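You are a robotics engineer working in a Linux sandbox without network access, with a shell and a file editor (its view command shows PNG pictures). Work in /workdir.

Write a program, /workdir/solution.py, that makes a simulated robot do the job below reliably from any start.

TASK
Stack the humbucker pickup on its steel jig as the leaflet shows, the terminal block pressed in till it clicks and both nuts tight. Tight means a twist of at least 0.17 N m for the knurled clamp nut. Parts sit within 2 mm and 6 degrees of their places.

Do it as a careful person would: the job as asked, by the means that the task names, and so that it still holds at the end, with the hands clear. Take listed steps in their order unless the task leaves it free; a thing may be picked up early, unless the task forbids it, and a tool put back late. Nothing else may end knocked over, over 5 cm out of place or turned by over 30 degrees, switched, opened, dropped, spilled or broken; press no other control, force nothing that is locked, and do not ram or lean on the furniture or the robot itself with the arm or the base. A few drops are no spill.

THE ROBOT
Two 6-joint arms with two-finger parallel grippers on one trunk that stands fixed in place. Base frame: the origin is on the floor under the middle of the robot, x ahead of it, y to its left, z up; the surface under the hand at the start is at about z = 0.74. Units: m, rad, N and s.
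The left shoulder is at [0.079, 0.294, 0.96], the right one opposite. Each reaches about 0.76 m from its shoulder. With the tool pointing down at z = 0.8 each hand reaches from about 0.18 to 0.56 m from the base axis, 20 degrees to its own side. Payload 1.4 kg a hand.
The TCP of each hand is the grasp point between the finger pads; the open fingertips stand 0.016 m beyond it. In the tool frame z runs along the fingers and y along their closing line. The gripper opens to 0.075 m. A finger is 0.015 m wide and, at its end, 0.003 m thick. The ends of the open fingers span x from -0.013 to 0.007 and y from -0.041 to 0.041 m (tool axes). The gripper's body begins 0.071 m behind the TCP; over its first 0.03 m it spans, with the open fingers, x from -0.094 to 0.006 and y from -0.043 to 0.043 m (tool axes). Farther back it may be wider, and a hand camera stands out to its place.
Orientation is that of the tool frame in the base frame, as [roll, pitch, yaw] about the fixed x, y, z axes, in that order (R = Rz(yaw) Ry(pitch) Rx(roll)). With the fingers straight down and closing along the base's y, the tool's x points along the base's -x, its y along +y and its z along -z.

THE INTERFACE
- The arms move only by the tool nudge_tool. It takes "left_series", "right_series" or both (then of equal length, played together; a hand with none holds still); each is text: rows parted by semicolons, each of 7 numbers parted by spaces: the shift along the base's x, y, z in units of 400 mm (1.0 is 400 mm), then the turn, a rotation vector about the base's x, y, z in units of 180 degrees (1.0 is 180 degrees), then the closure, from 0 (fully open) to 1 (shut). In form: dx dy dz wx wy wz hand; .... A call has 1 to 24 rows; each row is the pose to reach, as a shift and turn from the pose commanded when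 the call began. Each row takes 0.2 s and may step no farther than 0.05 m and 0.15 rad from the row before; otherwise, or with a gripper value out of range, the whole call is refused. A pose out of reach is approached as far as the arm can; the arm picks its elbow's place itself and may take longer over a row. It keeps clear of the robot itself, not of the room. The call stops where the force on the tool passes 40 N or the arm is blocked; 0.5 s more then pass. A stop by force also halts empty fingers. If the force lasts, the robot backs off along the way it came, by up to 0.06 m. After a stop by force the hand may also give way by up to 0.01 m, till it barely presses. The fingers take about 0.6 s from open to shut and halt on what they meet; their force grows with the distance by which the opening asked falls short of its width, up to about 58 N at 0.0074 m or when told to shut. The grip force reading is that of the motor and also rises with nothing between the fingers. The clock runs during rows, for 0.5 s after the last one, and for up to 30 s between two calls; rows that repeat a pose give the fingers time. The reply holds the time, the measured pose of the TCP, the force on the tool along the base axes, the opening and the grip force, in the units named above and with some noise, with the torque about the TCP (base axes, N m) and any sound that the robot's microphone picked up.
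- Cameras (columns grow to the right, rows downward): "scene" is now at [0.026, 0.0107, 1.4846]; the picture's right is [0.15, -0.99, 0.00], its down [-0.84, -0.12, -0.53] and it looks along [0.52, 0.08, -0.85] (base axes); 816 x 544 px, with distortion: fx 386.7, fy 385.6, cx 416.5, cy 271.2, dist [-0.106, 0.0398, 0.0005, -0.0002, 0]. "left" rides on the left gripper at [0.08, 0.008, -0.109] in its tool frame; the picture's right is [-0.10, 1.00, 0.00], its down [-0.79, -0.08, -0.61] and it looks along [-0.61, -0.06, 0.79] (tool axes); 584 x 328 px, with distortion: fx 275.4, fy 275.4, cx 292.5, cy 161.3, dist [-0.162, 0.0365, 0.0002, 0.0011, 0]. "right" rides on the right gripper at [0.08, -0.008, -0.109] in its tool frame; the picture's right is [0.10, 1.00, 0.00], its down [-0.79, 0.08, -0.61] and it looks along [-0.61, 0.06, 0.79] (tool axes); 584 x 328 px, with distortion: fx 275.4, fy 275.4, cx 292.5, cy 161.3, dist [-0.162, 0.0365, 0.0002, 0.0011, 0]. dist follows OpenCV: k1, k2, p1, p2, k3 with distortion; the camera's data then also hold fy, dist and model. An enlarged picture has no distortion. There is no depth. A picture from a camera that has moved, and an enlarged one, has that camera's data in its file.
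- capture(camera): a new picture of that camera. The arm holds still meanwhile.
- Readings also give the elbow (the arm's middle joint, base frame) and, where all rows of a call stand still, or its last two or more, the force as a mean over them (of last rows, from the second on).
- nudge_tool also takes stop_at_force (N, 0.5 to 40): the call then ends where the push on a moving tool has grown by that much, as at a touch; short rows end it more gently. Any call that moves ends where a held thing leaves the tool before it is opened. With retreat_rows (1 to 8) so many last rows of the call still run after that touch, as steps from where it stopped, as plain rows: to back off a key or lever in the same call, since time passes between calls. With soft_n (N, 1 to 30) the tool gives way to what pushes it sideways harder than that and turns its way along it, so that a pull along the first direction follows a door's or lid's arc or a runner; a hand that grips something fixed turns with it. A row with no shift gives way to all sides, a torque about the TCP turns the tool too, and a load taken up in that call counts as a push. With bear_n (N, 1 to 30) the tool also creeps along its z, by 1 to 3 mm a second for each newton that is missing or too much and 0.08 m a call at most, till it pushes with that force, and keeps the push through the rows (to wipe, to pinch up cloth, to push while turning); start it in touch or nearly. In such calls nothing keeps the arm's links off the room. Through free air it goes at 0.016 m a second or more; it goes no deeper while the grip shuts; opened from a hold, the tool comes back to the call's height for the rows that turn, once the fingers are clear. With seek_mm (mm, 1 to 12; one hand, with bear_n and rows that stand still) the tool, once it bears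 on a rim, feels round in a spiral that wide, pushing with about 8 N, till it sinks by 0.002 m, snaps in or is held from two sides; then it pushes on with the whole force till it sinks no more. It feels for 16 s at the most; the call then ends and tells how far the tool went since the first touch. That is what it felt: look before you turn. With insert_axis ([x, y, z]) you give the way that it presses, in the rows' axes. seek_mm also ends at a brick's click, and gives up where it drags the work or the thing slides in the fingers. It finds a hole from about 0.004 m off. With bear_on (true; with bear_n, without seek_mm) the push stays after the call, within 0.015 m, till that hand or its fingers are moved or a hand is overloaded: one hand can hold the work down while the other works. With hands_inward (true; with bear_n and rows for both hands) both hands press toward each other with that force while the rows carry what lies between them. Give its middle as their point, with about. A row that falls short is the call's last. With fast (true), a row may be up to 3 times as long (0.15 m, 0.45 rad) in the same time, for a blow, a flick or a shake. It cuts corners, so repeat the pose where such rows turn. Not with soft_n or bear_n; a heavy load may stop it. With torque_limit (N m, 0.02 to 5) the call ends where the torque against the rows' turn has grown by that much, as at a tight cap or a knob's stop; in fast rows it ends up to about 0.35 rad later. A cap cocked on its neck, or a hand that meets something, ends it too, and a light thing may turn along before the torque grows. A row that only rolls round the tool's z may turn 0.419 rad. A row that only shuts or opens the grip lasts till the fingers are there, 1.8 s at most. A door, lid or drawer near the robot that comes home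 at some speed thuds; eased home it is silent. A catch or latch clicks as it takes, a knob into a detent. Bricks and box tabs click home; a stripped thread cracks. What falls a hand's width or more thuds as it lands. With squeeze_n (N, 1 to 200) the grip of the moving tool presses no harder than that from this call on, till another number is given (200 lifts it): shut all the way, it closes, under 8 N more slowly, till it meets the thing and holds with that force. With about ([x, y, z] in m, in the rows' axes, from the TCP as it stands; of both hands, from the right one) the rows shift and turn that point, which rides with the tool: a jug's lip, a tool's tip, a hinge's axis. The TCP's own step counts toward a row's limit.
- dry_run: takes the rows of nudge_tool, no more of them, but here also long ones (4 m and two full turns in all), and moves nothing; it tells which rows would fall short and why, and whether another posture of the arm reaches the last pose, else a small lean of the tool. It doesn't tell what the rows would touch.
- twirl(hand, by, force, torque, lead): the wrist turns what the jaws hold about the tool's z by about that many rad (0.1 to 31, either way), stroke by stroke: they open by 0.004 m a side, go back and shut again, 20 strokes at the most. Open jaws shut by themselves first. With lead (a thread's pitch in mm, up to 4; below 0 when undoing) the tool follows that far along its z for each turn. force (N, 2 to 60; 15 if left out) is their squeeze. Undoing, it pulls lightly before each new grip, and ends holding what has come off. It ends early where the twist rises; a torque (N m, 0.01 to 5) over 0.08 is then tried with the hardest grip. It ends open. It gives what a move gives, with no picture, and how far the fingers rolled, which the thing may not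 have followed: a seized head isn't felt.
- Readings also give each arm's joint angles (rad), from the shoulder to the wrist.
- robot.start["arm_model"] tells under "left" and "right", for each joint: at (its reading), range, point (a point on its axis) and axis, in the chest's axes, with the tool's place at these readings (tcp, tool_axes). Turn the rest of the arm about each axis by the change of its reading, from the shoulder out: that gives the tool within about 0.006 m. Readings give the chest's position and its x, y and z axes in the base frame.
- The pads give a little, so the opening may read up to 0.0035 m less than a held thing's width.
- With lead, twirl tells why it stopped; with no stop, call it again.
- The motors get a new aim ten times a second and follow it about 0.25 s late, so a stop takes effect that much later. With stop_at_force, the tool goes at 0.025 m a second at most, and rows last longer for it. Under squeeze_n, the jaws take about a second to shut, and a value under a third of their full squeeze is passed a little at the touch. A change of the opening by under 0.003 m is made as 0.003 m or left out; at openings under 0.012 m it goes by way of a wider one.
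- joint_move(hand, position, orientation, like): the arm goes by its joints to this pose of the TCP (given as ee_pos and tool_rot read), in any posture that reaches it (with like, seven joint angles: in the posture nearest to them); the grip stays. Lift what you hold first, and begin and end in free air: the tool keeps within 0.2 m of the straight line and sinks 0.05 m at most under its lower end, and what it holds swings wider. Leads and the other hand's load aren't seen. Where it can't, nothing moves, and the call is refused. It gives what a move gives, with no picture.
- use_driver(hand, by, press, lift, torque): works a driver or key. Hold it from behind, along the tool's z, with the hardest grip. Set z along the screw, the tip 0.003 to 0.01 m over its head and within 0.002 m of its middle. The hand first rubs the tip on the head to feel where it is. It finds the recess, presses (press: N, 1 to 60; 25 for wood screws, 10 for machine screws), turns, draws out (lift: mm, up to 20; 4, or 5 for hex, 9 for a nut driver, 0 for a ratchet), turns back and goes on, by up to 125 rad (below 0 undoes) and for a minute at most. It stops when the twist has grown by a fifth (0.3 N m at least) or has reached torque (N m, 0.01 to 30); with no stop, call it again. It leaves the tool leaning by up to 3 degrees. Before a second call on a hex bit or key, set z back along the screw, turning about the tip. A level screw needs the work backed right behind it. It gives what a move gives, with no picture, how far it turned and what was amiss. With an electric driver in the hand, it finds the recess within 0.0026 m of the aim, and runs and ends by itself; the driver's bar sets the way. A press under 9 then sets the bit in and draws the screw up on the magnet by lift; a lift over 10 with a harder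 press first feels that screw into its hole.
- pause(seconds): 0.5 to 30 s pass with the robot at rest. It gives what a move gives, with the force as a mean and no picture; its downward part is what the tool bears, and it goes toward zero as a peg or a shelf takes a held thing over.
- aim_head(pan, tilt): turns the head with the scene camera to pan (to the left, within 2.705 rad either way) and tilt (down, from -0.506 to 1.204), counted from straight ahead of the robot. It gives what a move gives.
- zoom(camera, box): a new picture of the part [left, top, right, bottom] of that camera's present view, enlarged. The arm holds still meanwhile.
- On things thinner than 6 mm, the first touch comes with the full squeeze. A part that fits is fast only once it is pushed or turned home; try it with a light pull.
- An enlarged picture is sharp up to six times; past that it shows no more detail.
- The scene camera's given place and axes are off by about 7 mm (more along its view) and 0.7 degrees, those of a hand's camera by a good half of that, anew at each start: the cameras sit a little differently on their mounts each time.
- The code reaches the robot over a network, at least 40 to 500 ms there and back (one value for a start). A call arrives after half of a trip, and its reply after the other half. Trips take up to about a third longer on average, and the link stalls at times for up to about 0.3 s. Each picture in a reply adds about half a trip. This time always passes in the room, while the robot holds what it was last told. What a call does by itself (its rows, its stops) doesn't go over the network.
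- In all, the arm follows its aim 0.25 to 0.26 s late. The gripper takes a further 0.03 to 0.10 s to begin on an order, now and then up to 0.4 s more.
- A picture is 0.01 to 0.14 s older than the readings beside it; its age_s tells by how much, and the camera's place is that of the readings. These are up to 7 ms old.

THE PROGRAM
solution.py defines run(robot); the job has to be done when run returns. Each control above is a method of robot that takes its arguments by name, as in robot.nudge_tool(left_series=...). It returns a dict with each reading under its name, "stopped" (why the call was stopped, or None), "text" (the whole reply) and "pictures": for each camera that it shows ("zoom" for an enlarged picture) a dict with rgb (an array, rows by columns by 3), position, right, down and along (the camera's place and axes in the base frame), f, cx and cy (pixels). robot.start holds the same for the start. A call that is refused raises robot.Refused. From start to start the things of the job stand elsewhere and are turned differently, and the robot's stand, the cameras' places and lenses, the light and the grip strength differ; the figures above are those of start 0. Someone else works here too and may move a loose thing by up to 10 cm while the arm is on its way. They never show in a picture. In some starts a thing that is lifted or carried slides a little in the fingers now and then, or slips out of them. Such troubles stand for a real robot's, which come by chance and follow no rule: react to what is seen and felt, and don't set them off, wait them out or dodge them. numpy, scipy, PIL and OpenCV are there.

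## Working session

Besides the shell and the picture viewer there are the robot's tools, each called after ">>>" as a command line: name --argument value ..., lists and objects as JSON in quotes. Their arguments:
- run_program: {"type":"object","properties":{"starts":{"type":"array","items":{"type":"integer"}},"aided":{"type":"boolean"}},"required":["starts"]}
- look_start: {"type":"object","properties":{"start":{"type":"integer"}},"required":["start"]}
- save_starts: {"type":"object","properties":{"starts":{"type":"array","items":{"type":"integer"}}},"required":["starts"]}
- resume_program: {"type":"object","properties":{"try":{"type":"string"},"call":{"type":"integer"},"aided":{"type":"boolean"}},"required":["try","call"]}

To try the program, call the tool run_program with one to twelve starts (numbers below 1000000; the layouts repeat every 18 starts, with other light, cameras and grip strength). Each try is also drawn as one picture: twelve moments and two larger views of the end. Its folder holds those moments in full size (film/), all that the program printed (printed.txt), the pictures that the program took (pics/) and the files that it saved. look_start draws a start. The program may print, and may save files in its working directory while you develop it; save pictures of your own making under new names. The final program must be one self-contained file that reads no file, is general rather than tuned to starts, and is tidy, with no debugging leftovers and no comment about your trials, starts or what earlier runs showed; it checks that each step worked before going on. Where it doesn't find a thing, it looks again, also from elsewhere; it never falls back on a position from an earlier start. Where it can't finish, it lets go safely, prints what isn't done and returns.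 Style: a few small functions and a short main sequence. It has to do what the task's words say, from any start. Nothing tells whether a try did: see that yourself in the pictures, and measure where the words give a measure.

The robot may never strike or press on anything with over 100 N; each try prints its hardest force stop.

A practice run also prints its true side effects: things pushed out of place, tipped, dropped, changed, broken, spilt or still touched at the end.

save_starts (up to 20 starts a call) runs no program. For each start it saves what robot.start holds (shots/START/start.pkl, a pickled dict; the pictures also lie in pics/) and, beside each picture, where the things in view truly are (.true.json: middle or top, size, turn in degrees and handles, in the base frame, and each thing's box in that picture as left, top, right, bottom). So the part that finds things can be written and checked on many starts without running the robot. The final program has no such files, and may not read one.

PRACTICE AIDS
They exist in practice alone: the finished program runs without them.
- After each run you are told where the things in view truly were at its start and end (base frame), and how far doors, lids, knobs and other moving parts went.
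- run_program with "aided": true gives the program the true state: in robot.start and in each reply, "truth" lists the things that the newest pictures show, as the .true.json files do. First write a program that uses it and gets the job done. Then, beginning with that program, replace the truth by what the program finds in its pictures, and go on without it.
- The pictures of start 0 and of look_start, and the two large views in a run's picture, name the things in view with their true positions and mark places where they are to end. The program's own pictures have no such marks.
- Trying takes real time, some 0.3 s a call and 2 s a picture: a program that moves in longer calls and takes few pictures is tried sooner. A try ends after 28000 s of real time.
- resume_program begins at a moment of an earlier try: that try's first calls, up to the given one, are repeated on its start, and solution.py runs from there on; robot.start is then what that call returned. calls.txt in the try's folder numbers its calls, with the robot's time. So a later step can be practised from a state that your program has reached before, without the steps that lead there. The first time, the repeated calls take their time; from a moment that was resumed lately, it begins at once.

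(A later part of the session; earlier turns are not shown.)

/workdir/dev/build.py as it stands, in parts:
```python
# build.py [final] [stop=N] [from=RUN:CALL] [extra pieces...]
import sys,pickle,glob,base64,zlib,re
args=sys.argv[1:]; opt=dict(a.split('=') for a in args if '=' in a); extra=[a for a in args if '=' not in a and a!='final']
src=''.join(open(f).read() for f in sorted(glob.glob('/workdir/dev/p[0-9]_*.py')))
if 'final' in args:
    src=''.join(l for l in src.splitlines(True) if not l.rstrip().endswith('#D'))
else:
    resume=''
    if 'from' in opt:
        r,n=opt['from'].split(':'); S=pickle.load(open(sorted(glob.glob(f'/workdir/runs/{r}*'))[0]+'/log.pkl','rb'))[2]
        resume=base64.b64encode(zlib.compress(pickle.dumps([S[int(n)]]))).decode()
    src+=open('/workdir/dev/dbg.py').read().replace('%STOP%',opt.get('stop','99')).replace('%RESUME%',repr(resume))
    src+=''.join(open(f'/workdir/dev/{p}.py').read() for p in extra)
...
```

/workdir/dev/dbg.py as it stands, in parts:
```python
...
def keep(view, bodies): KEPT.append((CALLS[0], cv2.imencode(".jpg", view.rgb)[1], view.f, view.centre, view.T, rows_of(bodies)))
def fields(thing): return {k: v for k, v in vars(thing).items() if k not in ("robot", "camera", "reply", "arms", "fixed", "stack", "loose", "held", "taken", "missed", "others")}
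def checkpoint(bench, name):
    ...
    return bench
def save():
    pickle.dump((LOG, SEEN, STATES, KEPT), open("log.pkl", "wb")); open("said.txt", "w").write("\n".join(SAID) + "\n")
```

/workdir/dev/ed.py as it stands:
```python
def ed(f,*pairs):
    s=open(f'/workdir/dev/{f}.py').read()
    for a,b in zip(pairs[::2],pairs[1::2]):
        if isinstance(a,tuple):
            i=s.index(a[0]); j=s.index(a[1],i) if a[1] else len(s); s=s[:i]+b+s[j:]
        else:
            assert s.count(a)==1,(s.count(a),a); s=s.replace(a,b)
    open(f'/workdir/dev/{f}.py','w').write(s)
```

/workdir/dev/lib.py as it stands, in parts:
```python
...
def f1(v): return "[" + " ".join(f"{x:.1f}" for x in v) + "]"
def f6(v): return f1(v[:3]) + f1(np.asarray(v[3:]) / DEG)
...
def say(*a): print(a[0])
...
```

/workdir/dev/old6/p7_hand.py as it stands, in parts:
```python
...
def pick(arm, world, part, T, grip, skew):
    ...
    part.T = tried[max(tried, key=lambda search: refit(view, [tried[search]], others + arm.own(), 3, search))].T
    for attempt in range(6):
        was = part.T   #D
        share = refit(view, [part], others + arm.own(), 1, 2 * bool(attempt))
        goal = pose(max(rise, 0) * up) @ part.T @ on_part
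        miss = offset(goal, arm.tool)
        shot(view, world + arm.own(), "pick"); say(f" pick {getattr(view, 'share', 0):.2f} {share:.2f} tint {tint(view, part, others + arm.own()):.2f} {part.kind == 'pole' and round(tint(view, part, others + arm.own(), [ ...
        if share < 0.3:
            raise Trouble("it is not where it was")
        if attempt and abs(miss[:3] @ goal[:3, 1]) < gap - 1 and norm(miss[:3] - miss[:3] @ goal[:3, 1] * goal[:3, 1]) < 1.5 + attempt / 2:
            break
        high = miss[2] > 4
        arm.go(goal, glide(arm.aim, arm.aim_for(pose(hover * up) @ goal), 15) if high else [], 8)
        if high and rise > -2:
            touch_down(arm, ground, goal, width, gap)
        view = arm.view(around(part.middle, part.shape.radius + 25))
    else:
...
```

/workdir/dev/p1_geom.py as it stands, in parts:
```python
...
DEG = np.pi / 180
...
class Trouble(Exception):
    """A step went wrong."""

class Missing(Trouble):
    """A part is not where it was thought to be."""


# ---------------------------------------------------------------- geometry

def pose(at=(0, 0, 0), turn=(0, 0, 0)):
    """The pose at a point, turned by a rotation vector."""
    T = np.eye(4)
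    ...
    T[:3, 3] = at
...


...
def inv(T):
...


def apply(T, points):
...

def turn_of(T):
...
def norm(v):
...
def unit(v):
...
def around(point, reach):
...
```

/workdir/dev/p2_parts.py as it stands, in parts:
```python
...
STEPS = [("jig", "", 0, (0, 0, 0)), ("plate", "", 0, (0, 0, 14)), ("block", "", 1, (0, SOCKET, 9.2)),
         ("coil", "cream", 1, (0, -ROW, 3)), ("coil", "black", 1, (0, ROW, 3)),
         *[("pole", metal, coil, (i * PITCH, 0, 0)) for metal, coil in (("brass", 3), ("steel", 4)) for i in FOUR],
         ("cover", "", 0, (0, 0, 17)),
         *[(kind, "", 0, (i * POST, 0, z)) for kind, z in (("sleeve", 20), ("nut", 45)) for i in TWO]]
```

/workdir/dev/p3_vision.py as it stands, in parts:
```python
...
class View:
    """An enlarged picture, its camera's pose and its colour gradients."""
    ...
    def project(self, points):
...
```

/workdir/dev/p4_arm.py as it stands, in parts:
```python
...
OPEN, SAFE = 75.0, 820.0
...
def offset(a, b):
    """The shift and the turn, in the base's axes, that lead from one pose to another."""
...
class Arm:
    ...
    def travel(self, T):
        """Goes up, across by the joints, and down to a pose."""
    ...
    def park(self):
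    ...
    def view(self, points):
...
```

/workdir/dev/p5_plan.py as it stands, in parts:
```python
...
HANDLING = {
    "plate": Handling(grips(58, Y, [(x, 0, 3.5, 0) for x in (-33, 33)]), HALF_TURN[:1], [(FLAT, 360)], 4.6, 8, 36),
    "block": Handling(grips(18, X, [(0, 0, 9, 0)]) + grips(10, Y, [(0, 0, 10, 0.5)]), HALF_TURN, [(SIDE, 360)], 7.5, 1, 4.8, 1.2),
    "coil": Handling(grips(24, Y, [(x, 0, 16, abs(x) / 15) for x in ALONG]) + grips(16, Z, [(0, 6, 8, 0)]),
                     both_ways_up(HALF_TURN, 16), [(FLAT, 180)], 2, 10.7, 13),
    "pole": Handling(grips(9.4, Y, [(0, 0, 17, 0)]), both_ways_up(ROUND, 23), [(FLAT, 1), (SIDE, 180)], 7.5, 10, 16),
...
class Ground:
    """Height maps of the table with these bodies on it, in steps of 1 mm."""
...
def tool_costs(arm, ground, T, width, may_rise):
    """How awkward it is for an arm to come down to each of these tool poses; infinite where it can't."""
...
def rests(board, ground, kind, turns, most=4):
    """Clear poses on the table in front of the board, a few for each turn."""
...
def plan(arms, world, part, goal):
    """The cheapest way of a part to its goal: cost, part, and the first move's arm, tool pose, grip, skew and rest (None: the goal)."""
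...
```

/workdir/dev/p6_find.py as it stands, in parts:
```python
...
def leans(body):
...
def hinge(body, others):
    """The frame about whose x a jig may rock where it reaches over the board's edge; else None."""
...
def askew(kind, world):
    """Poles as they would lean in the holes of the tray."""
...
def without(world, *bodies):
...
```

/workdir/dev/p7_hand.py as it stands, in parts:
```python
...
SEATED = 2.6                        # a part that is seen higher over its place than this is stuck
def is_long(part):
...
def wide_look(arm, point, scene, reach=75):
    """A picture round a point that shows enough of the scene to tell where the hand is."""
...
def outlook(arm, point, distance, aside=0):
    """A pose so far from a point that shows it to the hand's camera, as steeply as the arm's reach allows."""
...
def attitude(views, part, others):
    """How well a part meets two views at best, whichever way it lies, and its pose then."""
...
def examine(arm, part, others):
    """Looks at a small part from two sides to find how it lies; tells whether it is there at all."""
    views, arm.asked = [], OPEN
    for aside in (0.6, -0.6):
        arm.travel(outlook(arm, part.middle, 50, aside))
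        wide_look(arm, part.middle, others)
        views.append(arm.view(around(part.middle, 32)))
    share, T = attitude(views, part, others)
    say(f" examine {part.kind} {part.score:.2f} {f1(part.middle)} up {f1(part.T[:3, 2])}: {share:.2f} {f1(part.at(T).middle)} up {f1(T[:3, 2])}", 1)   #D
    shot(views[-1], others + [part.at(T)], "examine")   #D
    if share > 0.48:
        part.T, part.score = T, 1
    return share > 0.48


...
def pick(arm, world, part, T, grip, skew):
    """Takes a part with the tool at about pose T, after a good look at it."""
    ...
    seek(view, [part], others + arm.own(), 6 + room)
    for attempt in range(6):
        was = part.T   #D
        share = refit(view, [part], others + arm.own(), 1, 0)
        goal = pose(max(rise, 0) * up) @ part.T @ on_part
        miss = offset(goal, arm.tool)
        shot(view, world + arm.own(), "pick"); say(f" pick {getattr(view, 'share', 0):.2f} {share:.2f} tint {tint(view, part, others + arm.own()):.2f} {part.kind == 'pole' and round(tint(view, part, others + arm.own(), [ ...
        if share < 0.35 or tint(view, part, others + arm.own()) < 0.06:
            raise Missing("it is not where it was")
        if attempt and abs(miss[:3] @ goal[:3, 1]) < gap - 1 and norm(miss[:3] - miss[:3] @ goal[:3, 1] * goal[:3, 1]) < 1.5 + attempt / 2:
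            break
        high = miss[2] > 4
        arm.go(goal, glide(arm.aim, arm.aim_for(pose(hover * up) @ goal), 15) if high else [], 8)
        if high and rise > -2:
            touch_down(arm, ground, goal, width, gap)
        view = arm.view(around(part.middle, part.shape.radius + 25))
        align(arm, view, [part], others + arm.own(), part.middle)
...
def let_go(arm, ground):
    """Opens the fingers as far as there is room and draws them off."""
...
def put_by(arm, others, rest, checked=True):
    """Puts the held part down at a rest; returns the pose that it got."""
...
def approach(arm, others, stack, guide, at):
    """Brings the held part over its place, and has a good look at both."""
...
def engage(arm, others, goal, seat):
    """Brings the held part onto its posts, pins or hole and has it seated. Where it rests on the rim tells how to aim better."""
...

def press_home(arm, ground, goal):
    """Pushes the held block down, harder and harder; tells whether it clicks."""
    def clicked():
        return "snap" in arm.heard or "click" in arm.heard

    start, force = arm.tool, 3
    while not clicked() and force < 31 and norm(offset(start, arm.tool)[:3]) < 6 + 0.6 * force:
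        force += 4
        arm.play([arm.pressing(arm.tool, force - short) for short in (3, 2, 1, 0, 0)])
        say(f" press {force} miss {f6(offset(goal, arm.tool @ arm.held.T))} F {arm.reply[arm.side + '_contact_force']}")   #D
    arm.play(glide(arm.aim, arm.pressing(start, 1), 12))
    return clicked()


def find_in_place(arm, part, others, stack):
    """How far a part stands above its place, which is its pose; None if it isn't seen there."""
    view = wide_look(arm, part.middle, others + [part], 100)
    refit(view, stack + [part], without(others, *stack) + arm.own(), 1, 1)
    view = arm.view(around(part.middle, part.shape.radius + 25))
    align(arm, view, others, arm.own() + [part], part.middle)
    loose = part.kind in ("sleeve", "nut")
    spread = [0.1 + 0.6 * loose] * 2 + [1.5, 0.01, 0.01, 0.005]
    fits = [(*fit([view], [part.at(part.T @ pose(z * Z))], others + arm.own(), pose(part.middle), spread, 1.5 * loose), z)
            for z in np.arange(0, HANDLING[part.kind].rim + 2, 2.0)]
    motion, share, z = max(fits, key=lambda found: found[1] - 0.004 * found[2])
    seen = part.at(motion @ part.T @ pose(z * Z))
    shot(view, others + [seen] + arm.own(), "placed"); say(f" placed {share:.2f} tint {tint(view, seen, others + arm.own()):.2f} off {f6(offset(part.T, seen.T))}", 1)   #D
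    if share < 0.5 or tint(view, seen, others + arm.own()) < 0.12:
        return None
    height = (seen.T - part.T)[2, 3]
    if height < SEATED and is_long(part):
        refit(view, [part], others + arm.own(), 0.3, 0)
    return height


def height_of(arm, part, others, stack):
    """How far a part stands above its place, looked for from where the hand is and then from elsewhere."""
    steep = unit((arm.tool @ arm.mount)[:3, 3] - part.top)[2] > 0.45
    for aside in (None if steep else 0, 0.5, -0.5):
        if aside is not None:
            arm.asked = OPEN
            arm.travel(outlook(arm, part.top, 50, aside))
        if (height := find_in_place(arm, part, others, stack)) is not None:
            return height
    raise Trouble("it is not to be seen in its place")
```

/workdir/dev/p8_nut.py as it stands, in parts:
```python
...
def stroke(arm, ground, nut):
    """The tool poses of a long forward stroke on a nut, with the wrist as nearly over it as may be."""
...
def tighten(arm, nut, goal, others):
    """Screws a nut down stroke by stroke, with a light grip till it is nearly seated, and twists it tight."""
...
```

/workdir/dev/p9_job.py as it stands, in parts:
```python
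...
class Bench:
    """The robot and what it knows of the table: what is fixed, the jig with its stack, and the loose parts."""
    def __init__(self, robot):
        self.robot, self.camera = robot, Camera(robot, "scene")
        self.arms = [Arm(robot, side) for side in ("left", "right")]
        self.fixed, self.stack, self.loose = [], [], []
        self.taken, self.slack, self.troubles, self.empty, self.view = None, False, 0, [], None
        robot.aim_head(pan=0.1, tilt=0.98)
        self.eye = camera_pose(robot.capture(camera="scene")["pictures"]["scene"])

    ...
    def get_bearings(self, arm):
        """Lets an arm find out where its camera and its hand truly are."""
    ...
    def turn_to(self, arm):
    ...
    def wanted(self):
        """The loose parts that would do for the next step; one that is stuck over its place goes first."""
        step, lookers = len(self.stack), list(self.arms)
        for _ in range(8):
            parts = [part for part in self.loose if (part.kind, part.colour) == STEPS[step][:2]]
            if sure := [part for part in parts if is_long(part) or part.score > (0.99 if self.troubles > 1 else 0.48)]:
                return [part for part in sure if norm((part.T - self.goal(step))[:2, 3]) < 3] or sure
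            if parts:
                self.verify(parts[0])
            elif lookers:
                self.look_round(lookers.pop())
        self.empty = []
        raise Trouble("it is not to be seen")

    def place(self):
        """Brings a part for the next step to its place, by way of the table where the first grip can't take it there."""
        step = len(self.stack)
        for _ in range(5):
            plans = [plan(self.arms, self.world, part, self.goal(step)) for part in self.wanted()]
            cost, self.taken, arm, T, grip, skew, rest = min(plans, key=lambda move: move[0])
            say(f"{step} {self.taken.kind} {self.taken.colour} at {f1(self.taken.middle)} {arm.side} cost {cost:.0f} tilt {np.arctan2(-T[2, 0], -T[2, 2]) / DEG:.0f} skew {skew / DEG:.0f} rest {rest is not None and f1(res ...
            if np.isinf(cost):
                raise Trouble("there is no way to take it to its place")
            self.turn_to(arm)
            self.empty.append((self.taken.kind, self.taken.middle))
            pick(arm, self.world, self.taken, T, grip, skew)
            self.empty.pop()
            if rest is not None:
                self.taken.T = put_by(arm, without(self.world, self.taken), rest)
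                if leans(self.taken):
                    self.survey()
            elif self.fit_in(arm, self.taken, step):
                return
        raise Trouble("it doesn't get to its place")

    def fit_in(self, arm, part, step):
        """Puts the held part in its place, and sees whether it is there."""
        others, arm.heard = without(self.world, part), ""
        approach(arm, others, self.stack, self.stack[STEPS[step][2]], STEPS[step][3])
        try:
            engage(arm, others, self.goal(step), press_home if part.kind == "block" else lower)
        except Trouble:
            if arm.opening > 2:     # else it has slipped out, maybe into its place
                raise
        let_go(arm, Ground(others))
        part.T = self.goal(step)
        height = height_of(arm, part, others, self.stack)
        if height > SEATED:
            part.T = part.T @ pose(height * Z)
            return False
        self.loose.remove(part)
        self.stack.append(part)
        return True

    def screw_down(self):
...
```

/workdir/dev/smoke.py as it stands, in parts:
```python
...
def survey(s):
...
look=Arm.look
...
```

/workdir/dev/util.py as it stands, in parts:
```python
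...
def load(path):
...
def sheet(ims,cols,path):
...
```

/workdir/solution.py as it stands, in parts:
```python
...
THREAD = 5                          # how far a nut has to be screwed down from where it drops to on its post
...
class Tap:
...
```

```bash
cd /workdir/dev; export OMP_NUM_THREADS=1 OPENBLAS_NUM_THREADS=1; python - <<'E'
from ed import ed
ed('p1_geom',('class Missing(','# ---------------------------------------------------------------- geometry'),'')
ed('p7_hand',
'raise Missing("it is not where it was")','raise Trouble("it is not where it was")',
'''    """Looks at a small part from two sides to find how it lies; tells whether it is there at all."""''','''    """Looks at a part from two sides to find how it lies; tells whether it is there at all."""''',
'''        arm.travel(outlook(arm, part.middle, 50, aside))
        wide_look(arm, part.middle, others)
        views.append(arm.view(around(part.middle, 32)))
''','''        arm.travel(outlook(arm, part.middle, 38 + part.shape.radius, aside))
        wide_look(arm, part.middle, others, 62 + part.shape.radius)
        views.append(arm.view(around(part.middle, 20 + part.shape.radius)))
''',
('def press_home(','    start, force = arm.tool'),'''def clicked(arm):
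    return "snap" in arm.heard or "click" in arm.heard


def press_home(arm, ground, goal):
    """Pushes the held block down, harder and harder; tells whether it clicks."""
''',
'while not clicked() and','while not clicked(arm) and','    return clicked()','    return clicked(arm)',
('def height_of(',None),'''def height_of(arm, part, others, stack):
    """How far a part stands above its place, looked for from where the hand is and then from elsewhere; None if it isn't there."""
    steep = not arm.parked and unit((arm.tool @ arm.mount)[:3, 3] - part.top)[2] > 0.45
    for aside in (None if steep else 0, 0.5, -0.5):
        if aside is not None:
            arm.asked = OPEN
            arm.travel(outlook(arm, part.top, 50, aside))
        if (height := find_in_place(arm, part, others, stack)) is not None:
            return height
''')
ed('p9_job',
'''        self.taken, self.slack, self.troubles, self.empty, self.view = None, False, 0, [], None
''','''        self.view, self.empty = None, []    # the last overview, and the spots at which it only seems to show a part
        self.taken, self.released, self.slack, self.troubles = None, None, False, 0
''',
'''            if sure := [part for part in parts if is_long(part) or part.score > (0.99 if self.troubles > 1 else 0.48)]:''',
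'''            if sure := [part for part in parts if part.score > (0.99 if self.troubles > 1 else 0.3 if is_long(part) else 0.48)]:''',
('    def place(',None),'''    def place(self):
        """Brings a part for the next step to its place, by way of the table where the first grip can't take it there."""
        step = len(self.stack)
        for _ in range(6):
            if self.released and self.seated(*self.released):
                return
            plans = [plan(self.arms, self.world, part, self.goal(step)) for part in self.wanted()]
            cost, self.taken, arm, T, grip, skew, rest = min(plans, key=lambda move: move[0])
            say(f"{step} {self.taken.kind} {self.taken.colour} at {f1(self.taken.middle)} {arm.side} cost {cost:.0f} tilt {np.arctan2(-T[2, 0], -T[2, 2]) / DEG:.0f} skew {skew / DEG:.0f} rest {rest is not None and f1(rest[:3, 3])}", step in (3, 13))   #D
            if np.isinf(cost):
                raise Trouble("there is no way to take it to its place")
            self.turn_to(arm)
            pick(arm, self.world, self.taken, T, grip, skew)
            if rest is None:
                self.fit_in(arm, self.taken, step)
            else:
                self.taken.T = put_by(arm, without(self.world, self.taken), rest)
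                if leans(self.taken):
                    self.survey()
        raise Trouble("it doesn't get to its place")

    def fit_in(self, arm, part, step):
        """Puts the held part in its place."""
        others, arm.heard = without(self.world, part), ""
        approach(arm, others, self.stack, self.stack[STEPS[step][2]], STEPS[step][3])
        try:
            engage(arm, others, self.goal(step), press_home if part.kind == "block" else lower)
        except Trouble:
            if arm.opening > 2 and not (part.kind == "block" and clicked(arm)):     # else it may have slipped into its place
                raise
        self.released = arm, part
        let_go(arm, Ground(others))

    def seated(self, arm, part):
        """Looks whether the part that an arm has let go sits in its place; if so, it now belongs to the stack."""
        part.T, part.score = self.goal(len(self.stack)), 1
        self.loose = [other for other in self.loose if other.kind != part.kind or norm(other.middle - part.middle) > 12]
        self.turn_to(arm)
        height = height_of(arm, part, self.world, self.stack)
        self.released = None
        if clicked(arm) if part.kind == "block" else height is not None and height < SEATED:
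            self.stack.append(part)
            return True
        if height is None:
            raise Trouble("it is not to be seen in its place")
        part.T = part.T @ pose(height * Z)
        self.loose.append(part)
        return False

    def screw_down(self):
        """Tightens the nut that has just been put on, with the arm that turns it best."""
        nut, goal = self.stack[-1], self.goal(len(self.stack) - 1) @ pose(-THREAD * Z)
        others = without(self.world, nut)
        ground = Ground(others)
        arm = max(self.arms, key=lambda arm: len(stroke(arm, ground, goal)) - arm.parked)
        self.turn_to(arm)
        if self.troubles:
            nut.T = goal
            if (height := height_of(arm, nut, others, self.stack[:-1])) is None:
                self.stack, self.slack = self.stack[:-1], False
                raise Trouble("the nut has come off")
            nut.T = goal @ pose(height * Z)
        tighten(arm, nut, goal, others)

    def advance(self):
        """Does the next step of the leaflet, at first and after any trouble with a new look at everything."""
        if self.troubles or not self.stack:
            self.free_hands()
            self.survey()
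        for arm in self.arms:
            if not arm.errors:
                self.get_bearings(arm)
        if not self.slack:
            self.place()
            self.slack = self.stack[-1].kind == "nut"
        if self.slack:
            self.screw_down()
            self.slack = False

    def put_aside(self, arm, ground):
        """Puts down what an arm holds: at a proper rest, else where it came from, else in whatever way it is held."""
        handling, kind = HANDLING[arm.held.kind], arm.held.kind
        as_held = [pose(turn=yaw * Z) @ pose(turn=170 * DEG * Y) @ pose(turn=turn_of(arm.held.T)) for yaw in (-0.6, 0, 0.6)]
        for poses in (rests(self.fixed[0], ground, kind, handling.rests), [self.taken.T], rests(self.fixed[0], ground, kind, as_held)):
            costs = [tool_costs(arm, ground, T @ handling.equal @ inv(arm.held.T), arm.width, handling.drop + 6).min() for T in poses]
            if min(costs, default=np.inf) < np.inf:
                return put_by(arm, without(self.world, self.taken), poses[np.argmin(costs)], False)
        raise Trouble("there is no room to put it down")

    def free_hands(self):
        """Puts down whatever is still held, and draws the hands off."""
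        ground = Ground(without(self.world, self.taken))
        for arm in sorted(self.arms, key=lambda arm: arm.parked):
            if arm.held and arm.opening > 2 and not self.released:
                self.put_aside(arm, ground)
            elif arm.asked < OPEN and not arm.parked:
                let_go(arm, ground)
            arm.park()

    def insist(self, work, tries):
        """Does a piece of work, trying again after any trouble; returns the last trouble if it never got done."""
        for self.troubles in range(tries):
            try:
                checkpoint(self)   #D
                work()
            except (Trouble, self.robot.Refused, ValueError, IndexError, cv2.error) as trouble:
                say(f"TROUBLE {len(self.stack)}: {trouble}", 1); note_trouble(trouble)   #D
                last = trouble
                for arm in self.arms:
                    arm.failures += [arm.tool] * (not arm.parked)
                if COUNT[0] > 13: break   #D
            else:
                for arm in self.arms:
                    arm.failures = []
                return None
        return last


def run(robot):
    robot = Tap(robot)   #D
    bench = Bench(robot)
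    for step in range(1, len(STEPS)):
        if trouble := bench.insist(bench.advance, 9):
            left = ", ".join(f"{colour} {kind}".strip() for kind, colour, *_ in STEPS[step:])
            print(f"Not done, as {trouble}: {left}.")
            break
    else:
        print("Done: the pickup is stacked, the terminal block has clicked and both nuts are tight.")
    if trouble := bench.insist(bench.free_hands, 3):
        print(f"The hands are not clear, as {trouble}.")
    save()   #D
''')
ed('dbg',
('def fields(','def save('),'''COUNT = [0]
def note_trouble(trouble):
    import traceback
    COUNT[0] += 1; save()
    if not isinstance(trouble, Trouble): say(traceback.format_exc()[-700:], 1)
def checkpoint(bench): say(f"checkpoint {len(bench.stack)}")
''')
ed('p7_hand','''off {f6(offset(part.T, seen.T))}", 1)   #D''','''off {f6(offset(part.T, seen.T))}", share < 0.6 or (seen.T - part.T)[2, 3] > 1.5)   #D''')
E
cat smoke.py
```

```text
# runs solution.py against a kinematic fake with all vision stubbed: catches plain programming errors
import sys,pickle,numpy as np,cv2
from lib import rundir
src=open('/workdir/solution.py').read(); G={'__name__':'s'}; exec(compile(src,'solution.py','exec'),G); globals().update({k:v for k,v in G.items() if not k.startswith('__')})
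start=pickle.load(open('/workdir/shots/0/start.pkl','rb')); layout=sys.argv[1]; rng=np.random.default_rng(int(sys.argv[2]) if sys.argv[2:] else 0); flaky=float(sys.argv[3]) if sys.argv[3:] else 0
class Refused(Exception): pass
class R:
    Refused=Refused; start=start
    def __init__(s):
        s.T={a:pose(1000*np.array(start[a+'_ee_pos']))@frame((0,0,0),*Rotation.from_euler('xyz',start[a+'_tool_rot']).as_matrix().T) for a in('left','right')}; s.w={'left':75,'right':75}; s.t=0; s.n=0
    def reply(s,**k):
        r={'stopped':None,'text':'','t':s.t,'heard':'snap'*(s.n%40==0),**k}; s.n+=1
        for a,T in s.T.items(): r.update({a+'_ee_pos':T[:3,3]/1000,a+'_tool_rot':Rotation.from_matrix(T[:3,:3]).as_euler('xyz'),a+'_gripper_width':s.w[a]/1000,a+'_grasp_force':0,a+'_contact_force':[0,0,0],a+'_moment':[0,0,0]})
        return r
    def nudge_tool(s,**k):
        a='left' if 'left_series' in k else 'right'; rows=np.array([r.split() for r in k[a+'_series'].split(';')],float); assert len(rows)<=24
        P=[s.T[a]]+[shifted(s.T[a],r[:6]*np.repeat([400,np.pi],3)) for r in rows]
        for p,q in zip(P,P[1:]): d=offset(p,q); assert norm(d[:3])<50 and norm(d[3:])<.15,d
        s.T[a]=P[-1]; s.t+=.2*len(rows)+.8; arm=[x for x in B[0].arms if x.side==a][0]; s.w[a]=max(75*(1-rows[-1,6]),arm.width*(rows[-1,6]==1))
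        if 'torque_limit' in k and rng.random()<.3: return s.reply(stopped='the torque has grown')
        return s.reply()
    def aim_head(s,**k): return s.reply()
    def pause(s,**k): return s.reply()
    def capture(s,camera): return s.reply(pictures=start['pictures'])
    def zoom(s,camera,box): p=start['pictures'][camera]; return s.reply(pictures={'zoom':p})
B=[]; init=Bench.__init__
def i2(s,r): B.append(s); init(s,r)
Bench.__init__=i2
def survey(s):
    for a in s.arms: a.park()
    W=[Body(k,T,Shape(c,step=20)) if k=='leaflet' else Body(k,T,colour=c) for k,T,c in pickle.load(open(f'/workdir/dev/worlds/w{layout}.pkl','rb'))]
    s.fixed=W[:5]; s.stack=s.stack or W[5:6]; s.loose=s.loose or W[6:]
Bench.survey=survey
G['fit']=lambda *a,**k:(np.eye(4),0.9 if rng.random()>flaky else 0.2); G['tint']=lambda *a:.9; G['white_of']=lambda r:215; G['save']=lambda:0; Arm.calibrate=lambda s:0
G['checkpoint']=lambda *a:0
look=Arm.look
def l2(s,*a):
    v=look(s,*a); s.sag*=0; return v
Arm.look=l2
Arm.pressing=lambda s,T,f: pose(-f*Z/0.45)@s.aim_for(T)
G['run'](R())
```

```bash
cd /workdir/dev; export OMP_NUM_THREADS=1 OPENBLAS_NUM_THREADS=1; python t_find.py | cut -c1-210; cat > t_rest.py <<'E'
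from lib import *
ims=[]
for s in range(18):
    rgb,f,c,T=pickle.load(open(f'/tmp/v{s}.pkl','rb')); v=View({'rgb':rgb,'f':f,'cx':c[0],'cy':c[1]},T)
    B=pickle.load(open(f'/tmp/w{s}.pkl','rb'))[0][1]; im=rgb.copy()
    for along in range(-330,331,55):
        for out in (175,215): cv2.circle(im,tuple(v.project(apply(B,(along,-out,-11))).astype(int).tolist()),9,(0,0,255),-1)
    ims.append(cv2.resize(im,None,fx=.2,fy=.2,interpolation=cv2.INTER_AREA))
sheet(ims,4,'/tmp/a.png')
E
python t_rest.py
```

```text
0 |ji 76 (17)|pl 75 (6)|co 95 (4)|co 78b-7 55c25 (25)|bl 65 (28)|nu 93 92 (28)|sl 81 65 (23)|po 82b 82b 73b 72b 66s 52s 49s 41s (29)  20s
1 |ji 77 (26)|pl 76 (6)|co 96 (5)|co 76b-12 55c23 (21)|bl 72 (23)|nu 91 89 (19)|sl 86 85 (24)|po 86b 86b 75b 66s 65b 63s 55s 48s (22)  20s
3 |ji 76 (29)|pl 75 (7)|co 96 (6)|co 73b-12 53c23 (19)|bl 77 (35)|nu 91 85 (19)|sl 72 71 (23)|po 84b 71s 67b 65b 62b 52s 37s 34s (20)  25s  pole[467, -145, 763]t29[-0.6 -0.9 5.5]
2 |ji 72 (26)|pl 75 (6)|co 96 (5)|co 65b-10 45c15 (22)|bl 78 (32)|nu 91 91 (20)|sl 84 69 (19)|po 80b 73b 72b 71s 70b 64s 53s 46s (18)  28s
4 |ji 77 (21)|pl 76 (6)|co 94 (8)|co 75b-12 55c24 (16)|bl 89 (24)|nu 88 86 (19)|sl 72 68 (27)|po 90b 82b 69s 64b 63b 52s 52s 48s (23)  24s  pole[440, -237, 751]t0[-0.3 3.0 2.6]
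5 |ji 65 (25)|pl 66 (5)|co 91 (4)|co 77b-8 52c19 (39)|bl 78 (42)|nu 92 89 (20)|sl 74 67 (20)|po 79b 74b 74s 71b 70s 70b 64s 50s (18)  23s
7 |ji 77 (25)|pl 76 (7)|co 95 (7)|co 64c31 51b13 (32)|bl 83 (30)|nu 90 89 (31)|sl 82 77 (32)|po 85b 74s 69b 69s 65b 65b 57s 36s (29)  23s
6 |ji 73 (28)|pl 72 (7)|co 94 (6)|co 79b-9 67c21 (45)|bl 67 (19)|nu 91 89 (20)|sl 79 69 (27)|po 82b 82b 75s 74s 73b 72b 59s 28s (28)  25s
8 |ji 48 (19)|pl 74 (6)|co 91 (5)|co 47c22 40b-3 (21)|bl 77 (24)|nu 93 86 (20)|sl 88 86 (19)|po 85b 75s 73b 71s 68s 66b 55s 43b (19)  24s
9 |ji 72 (19)|pl 74 (6)|co 96 (23)|co 75b-9 46c12 (31)|bl 75 (30)|nu 92 78 (19)|sl 89 78 (26)|po 81b 70b 67b 65s 62s 56s 52s 51b (29)  26s
10 |ji 55 (14)|pl 75 (5)|co 96 (4)|co 68b-7 62c26 (21)|bl 73 (27)|nu 91 91 (30)|sl 87 77 (32)|po 85b 78b 72s 70b 47b 46s 43s 30s (28)  23s  pole[488, -125, 762]t0[-3.0 1.2 6.6]
11 |ji 68 (24)|pl 70 (5)|co 97 (4)|co 57c22 47b-1 (23)|bl 72 (34)|nu 93 88 (20)|sl 75 70 (24)|po 85b 79b 77b 77b 57s 50s 44s 37s (31)  22s
12 |ji 44 (18)|pl 71 (5)|co 97 (7)|co 84b-6 67c31 (24)|bl 72 (15)|nu 91 89 (20)|sl 84 83 (18)|po 88b 84b 65b 63b 58s 51s 50s 50s (25)  22s
13 |ji 65 (35)|pl 75 (6)|co 97 (5)|co 82b-6 53c27 (40)|bl 68 (20)|nu 90 89 (30)|sl 81 79 (27)|po 88b 80b 77b 72b 60s 56s 52s 35s (27)  23s
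14 |ji 69 (34)|pl 71 (7)|co 93 (4)|co 53b-8 51c15 (36)|bl 90 (26)|nu 93 84 (20)|sl 67 62 (25)|po 74b 68s 64s 62s 61b 50b 41s 38b (24)  23s
15 |ji 82 (25)|pl 73 (5)|co 94 (5)|co 76b-11 61c33 (31)|bl 69 (26)|nu 91 88 (19)|sl 88 84 (30)|po 87b 81b 72b 67b 66s 58s 45s 43s (19)  19s
16 |ji 64 (17)|pl 63 (6)|co 94 (4)|co 83b-7 56c23 (41)|bl 66 (24)|nu 92 91 (21)|sl 72 70 (28)|po 77b 75b 70b 69b 68s 57s 52s 33s (30)  22s
17 |ji 79 (27)|pl 75 (7)|co 95 (4)|co 76b-6 60c24 (16)|bl 71 (28)|nu 92 92 (20)|sl 81 62 (18)|po 88b 85b 83b 80s 76b 74s 61s 50s (22)  21s
```

View /tmp/a.png

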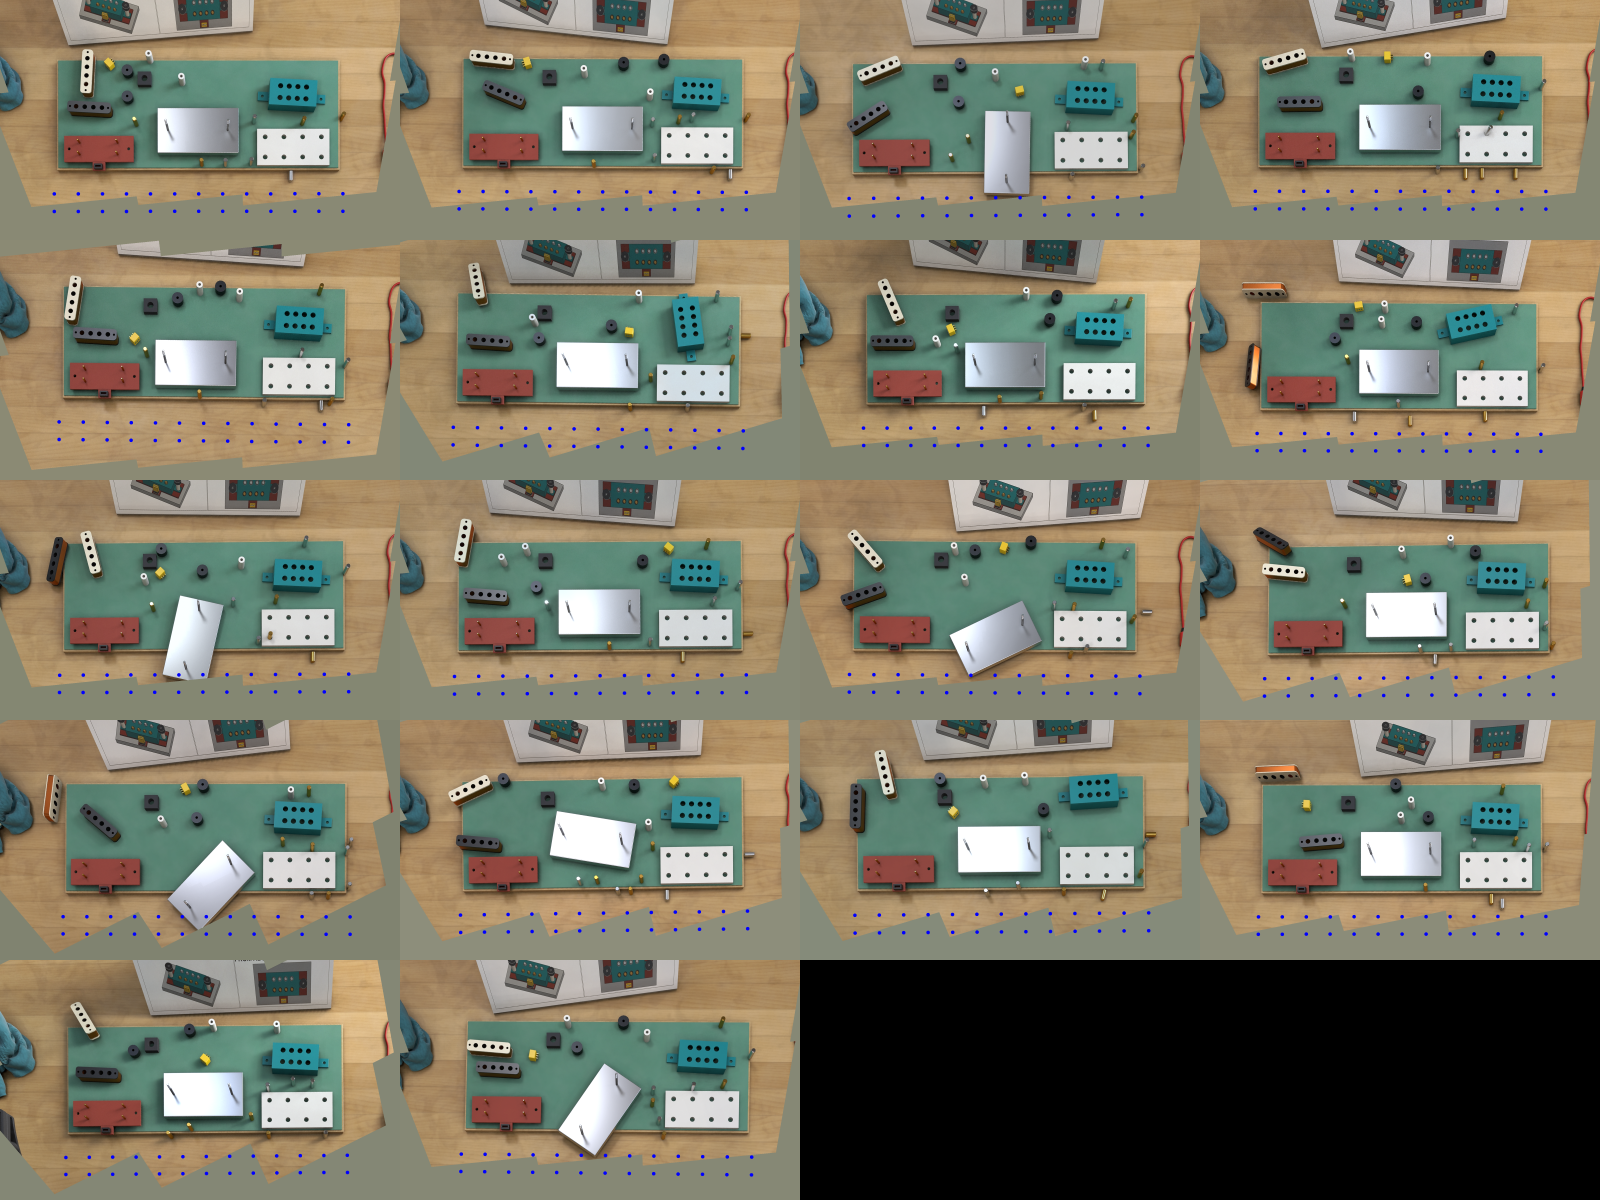

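```bash
cd /workdir/dev; export OMP_NUM_THREADS=1 OPENBLAS_NUM_THREADS=1
sed -i "s/a+'_moment':\[0,0,0\]/a+'_moment':[0,0,rng.random()*.5]/" smoke.py; sed -i "s/^G\['checkpoint'\]=.*/G['checkpoint']=lambda *a:0\nG['get_round_']=G['get_round']\nG['get_round']=lambda *a:G['get_round_'](*a)*0+rng.random()*3/" smoke.py
python build.py; (timeout 500 python smoke.py 0 | tail -12 | cut -c1-200) & (timeout 500 python smoke.py 12 1 0.04 | grep -v "! the torque" | tail -32 | cut -c1-200); wait
```

```text
1800 lines
1072  twist 29/24.8
1081   ! [] snap
1094  stroke 12 of 25 h 1.45 False w 24.8 24.8 at 24 pad [-0.6 0.3 6.6] M [0, 0, 0.02198046972258283] F [0, 0, 0]
1101  stroke 13 of 25 h 2.82 False w 24.8 24.8 at 24 pad [-0.6 0.3 6.6] M [0, 0, 0.07980761845411494] F [0, 0, 0]
1113 TROUBLE 17: the nut is not to be seen between the fingers t2678
1121   ! [] snap
1142  stroke 2 of 25 h 2.04 False w 24.8 24.8 at 24 pad [-0.6 0.3 6.6] M [0, 0, 0.28533646562949067] F [0, 0, 0]
1161   ! [] snap
1163  stroke 5 of 25 h 2.03 False w 24.8 24.8 at 24 pad [-0.6 0.3 6.6] M [0, 0, 0.297286891178303] F [0, 0, 0]
1198  stroke 10 of 25 h 1.06 True w 24.8 24.8 at 24 pad [-0.6 0.3 6.6] M [0, 0, 0.28777376962202544] F [0, 0, 0]
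1199  twist 25/24.8
1201   ! [] snap
1207  stroke 11 of 25 h 1.76 True w 24.8 24.8 at 24 pad [-0.6 0.3 6.6] M [0, 0, 0.4588713734160693] F [0, 0, 0]
1208  twist 34/24.8
1241   ! [] snap
1265  stroke 19 of 25 h 2.01 True w 24.8 24.8 at 24 pad [-0.6 0.3 6.6] M [0, 0, 0.13494358546647195] F [0, 0, 0]
1266  twist 18/24.8
1272 TROUBLE 17: the nut is not to be seen between the fingers t3069
1281   ! [] snap
1287  stroke 0 of 25 h 0.46 True w 24.8 24.8 at 24 pad [-0.6 0.3 6.6] M [0, 0, 0.21180218265038192] F [0, 0, 0]
1288  twist 30/24.8
1321   ! [] snap
1343 TROUBLE 17: the nut is not to be seen between the fingers t3245
1358  stroke 0 of 25 h 1.59 False w 24.8 24.8 at 24 pad [-0.6 0.3 6.6] M [0, 0, 0.3774970298285214] F [0, 0, 0]
1361   ! [] snap
1372  stroke 2 of 25 h 0.80 True w 24.8 24.8 at 24 pad [-0.6 0.3 6.6] M [0, 0, 0.1499717497152293] F [0, 0, 0]
1373  twist 39/24.8
1381  stroke 3 of 25 h 0.59 True w 24.8 24.8 at 24 pad [-0.6 0.3 6.6] M [0, 0, 0.27307247228369064] F [0, 0, 0]
1382  twist 36/24.8
1401   ! [] snap
1402 TROUBLE 17: the nut is not to be seen between the fingers t3389
Not done, as the nut is not to be seen between the fingers: nut, nut.
2348  twist 30/58.0
2356   ! the torque has grown 
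2356  stroke 25 of 25 h 0.93 True w 58.0 58.0 at 24 pad [0.0 0.0 6.7] M [0, 0, 0.06057757953415327] F [0, 0, 0]
2357   ! the torque has grown 
2357  twist 46/58.0
2361   ! [] snap
2365   ! the torque has grown 
2365  stroke 26 of 25 h 0.43 True w 58.0 58.0 at 24 pad [0.0 0.0 6.7] M [0, 0, 0.3944823018168745] F [0, 0, 0]
2366   ! the torque has grown 
2366  twist 30/58.0
2377 TROUBLE 17: the nut doesn't get tight t5813
Not done, as the nut doesn't get tight: nut, nut.
```

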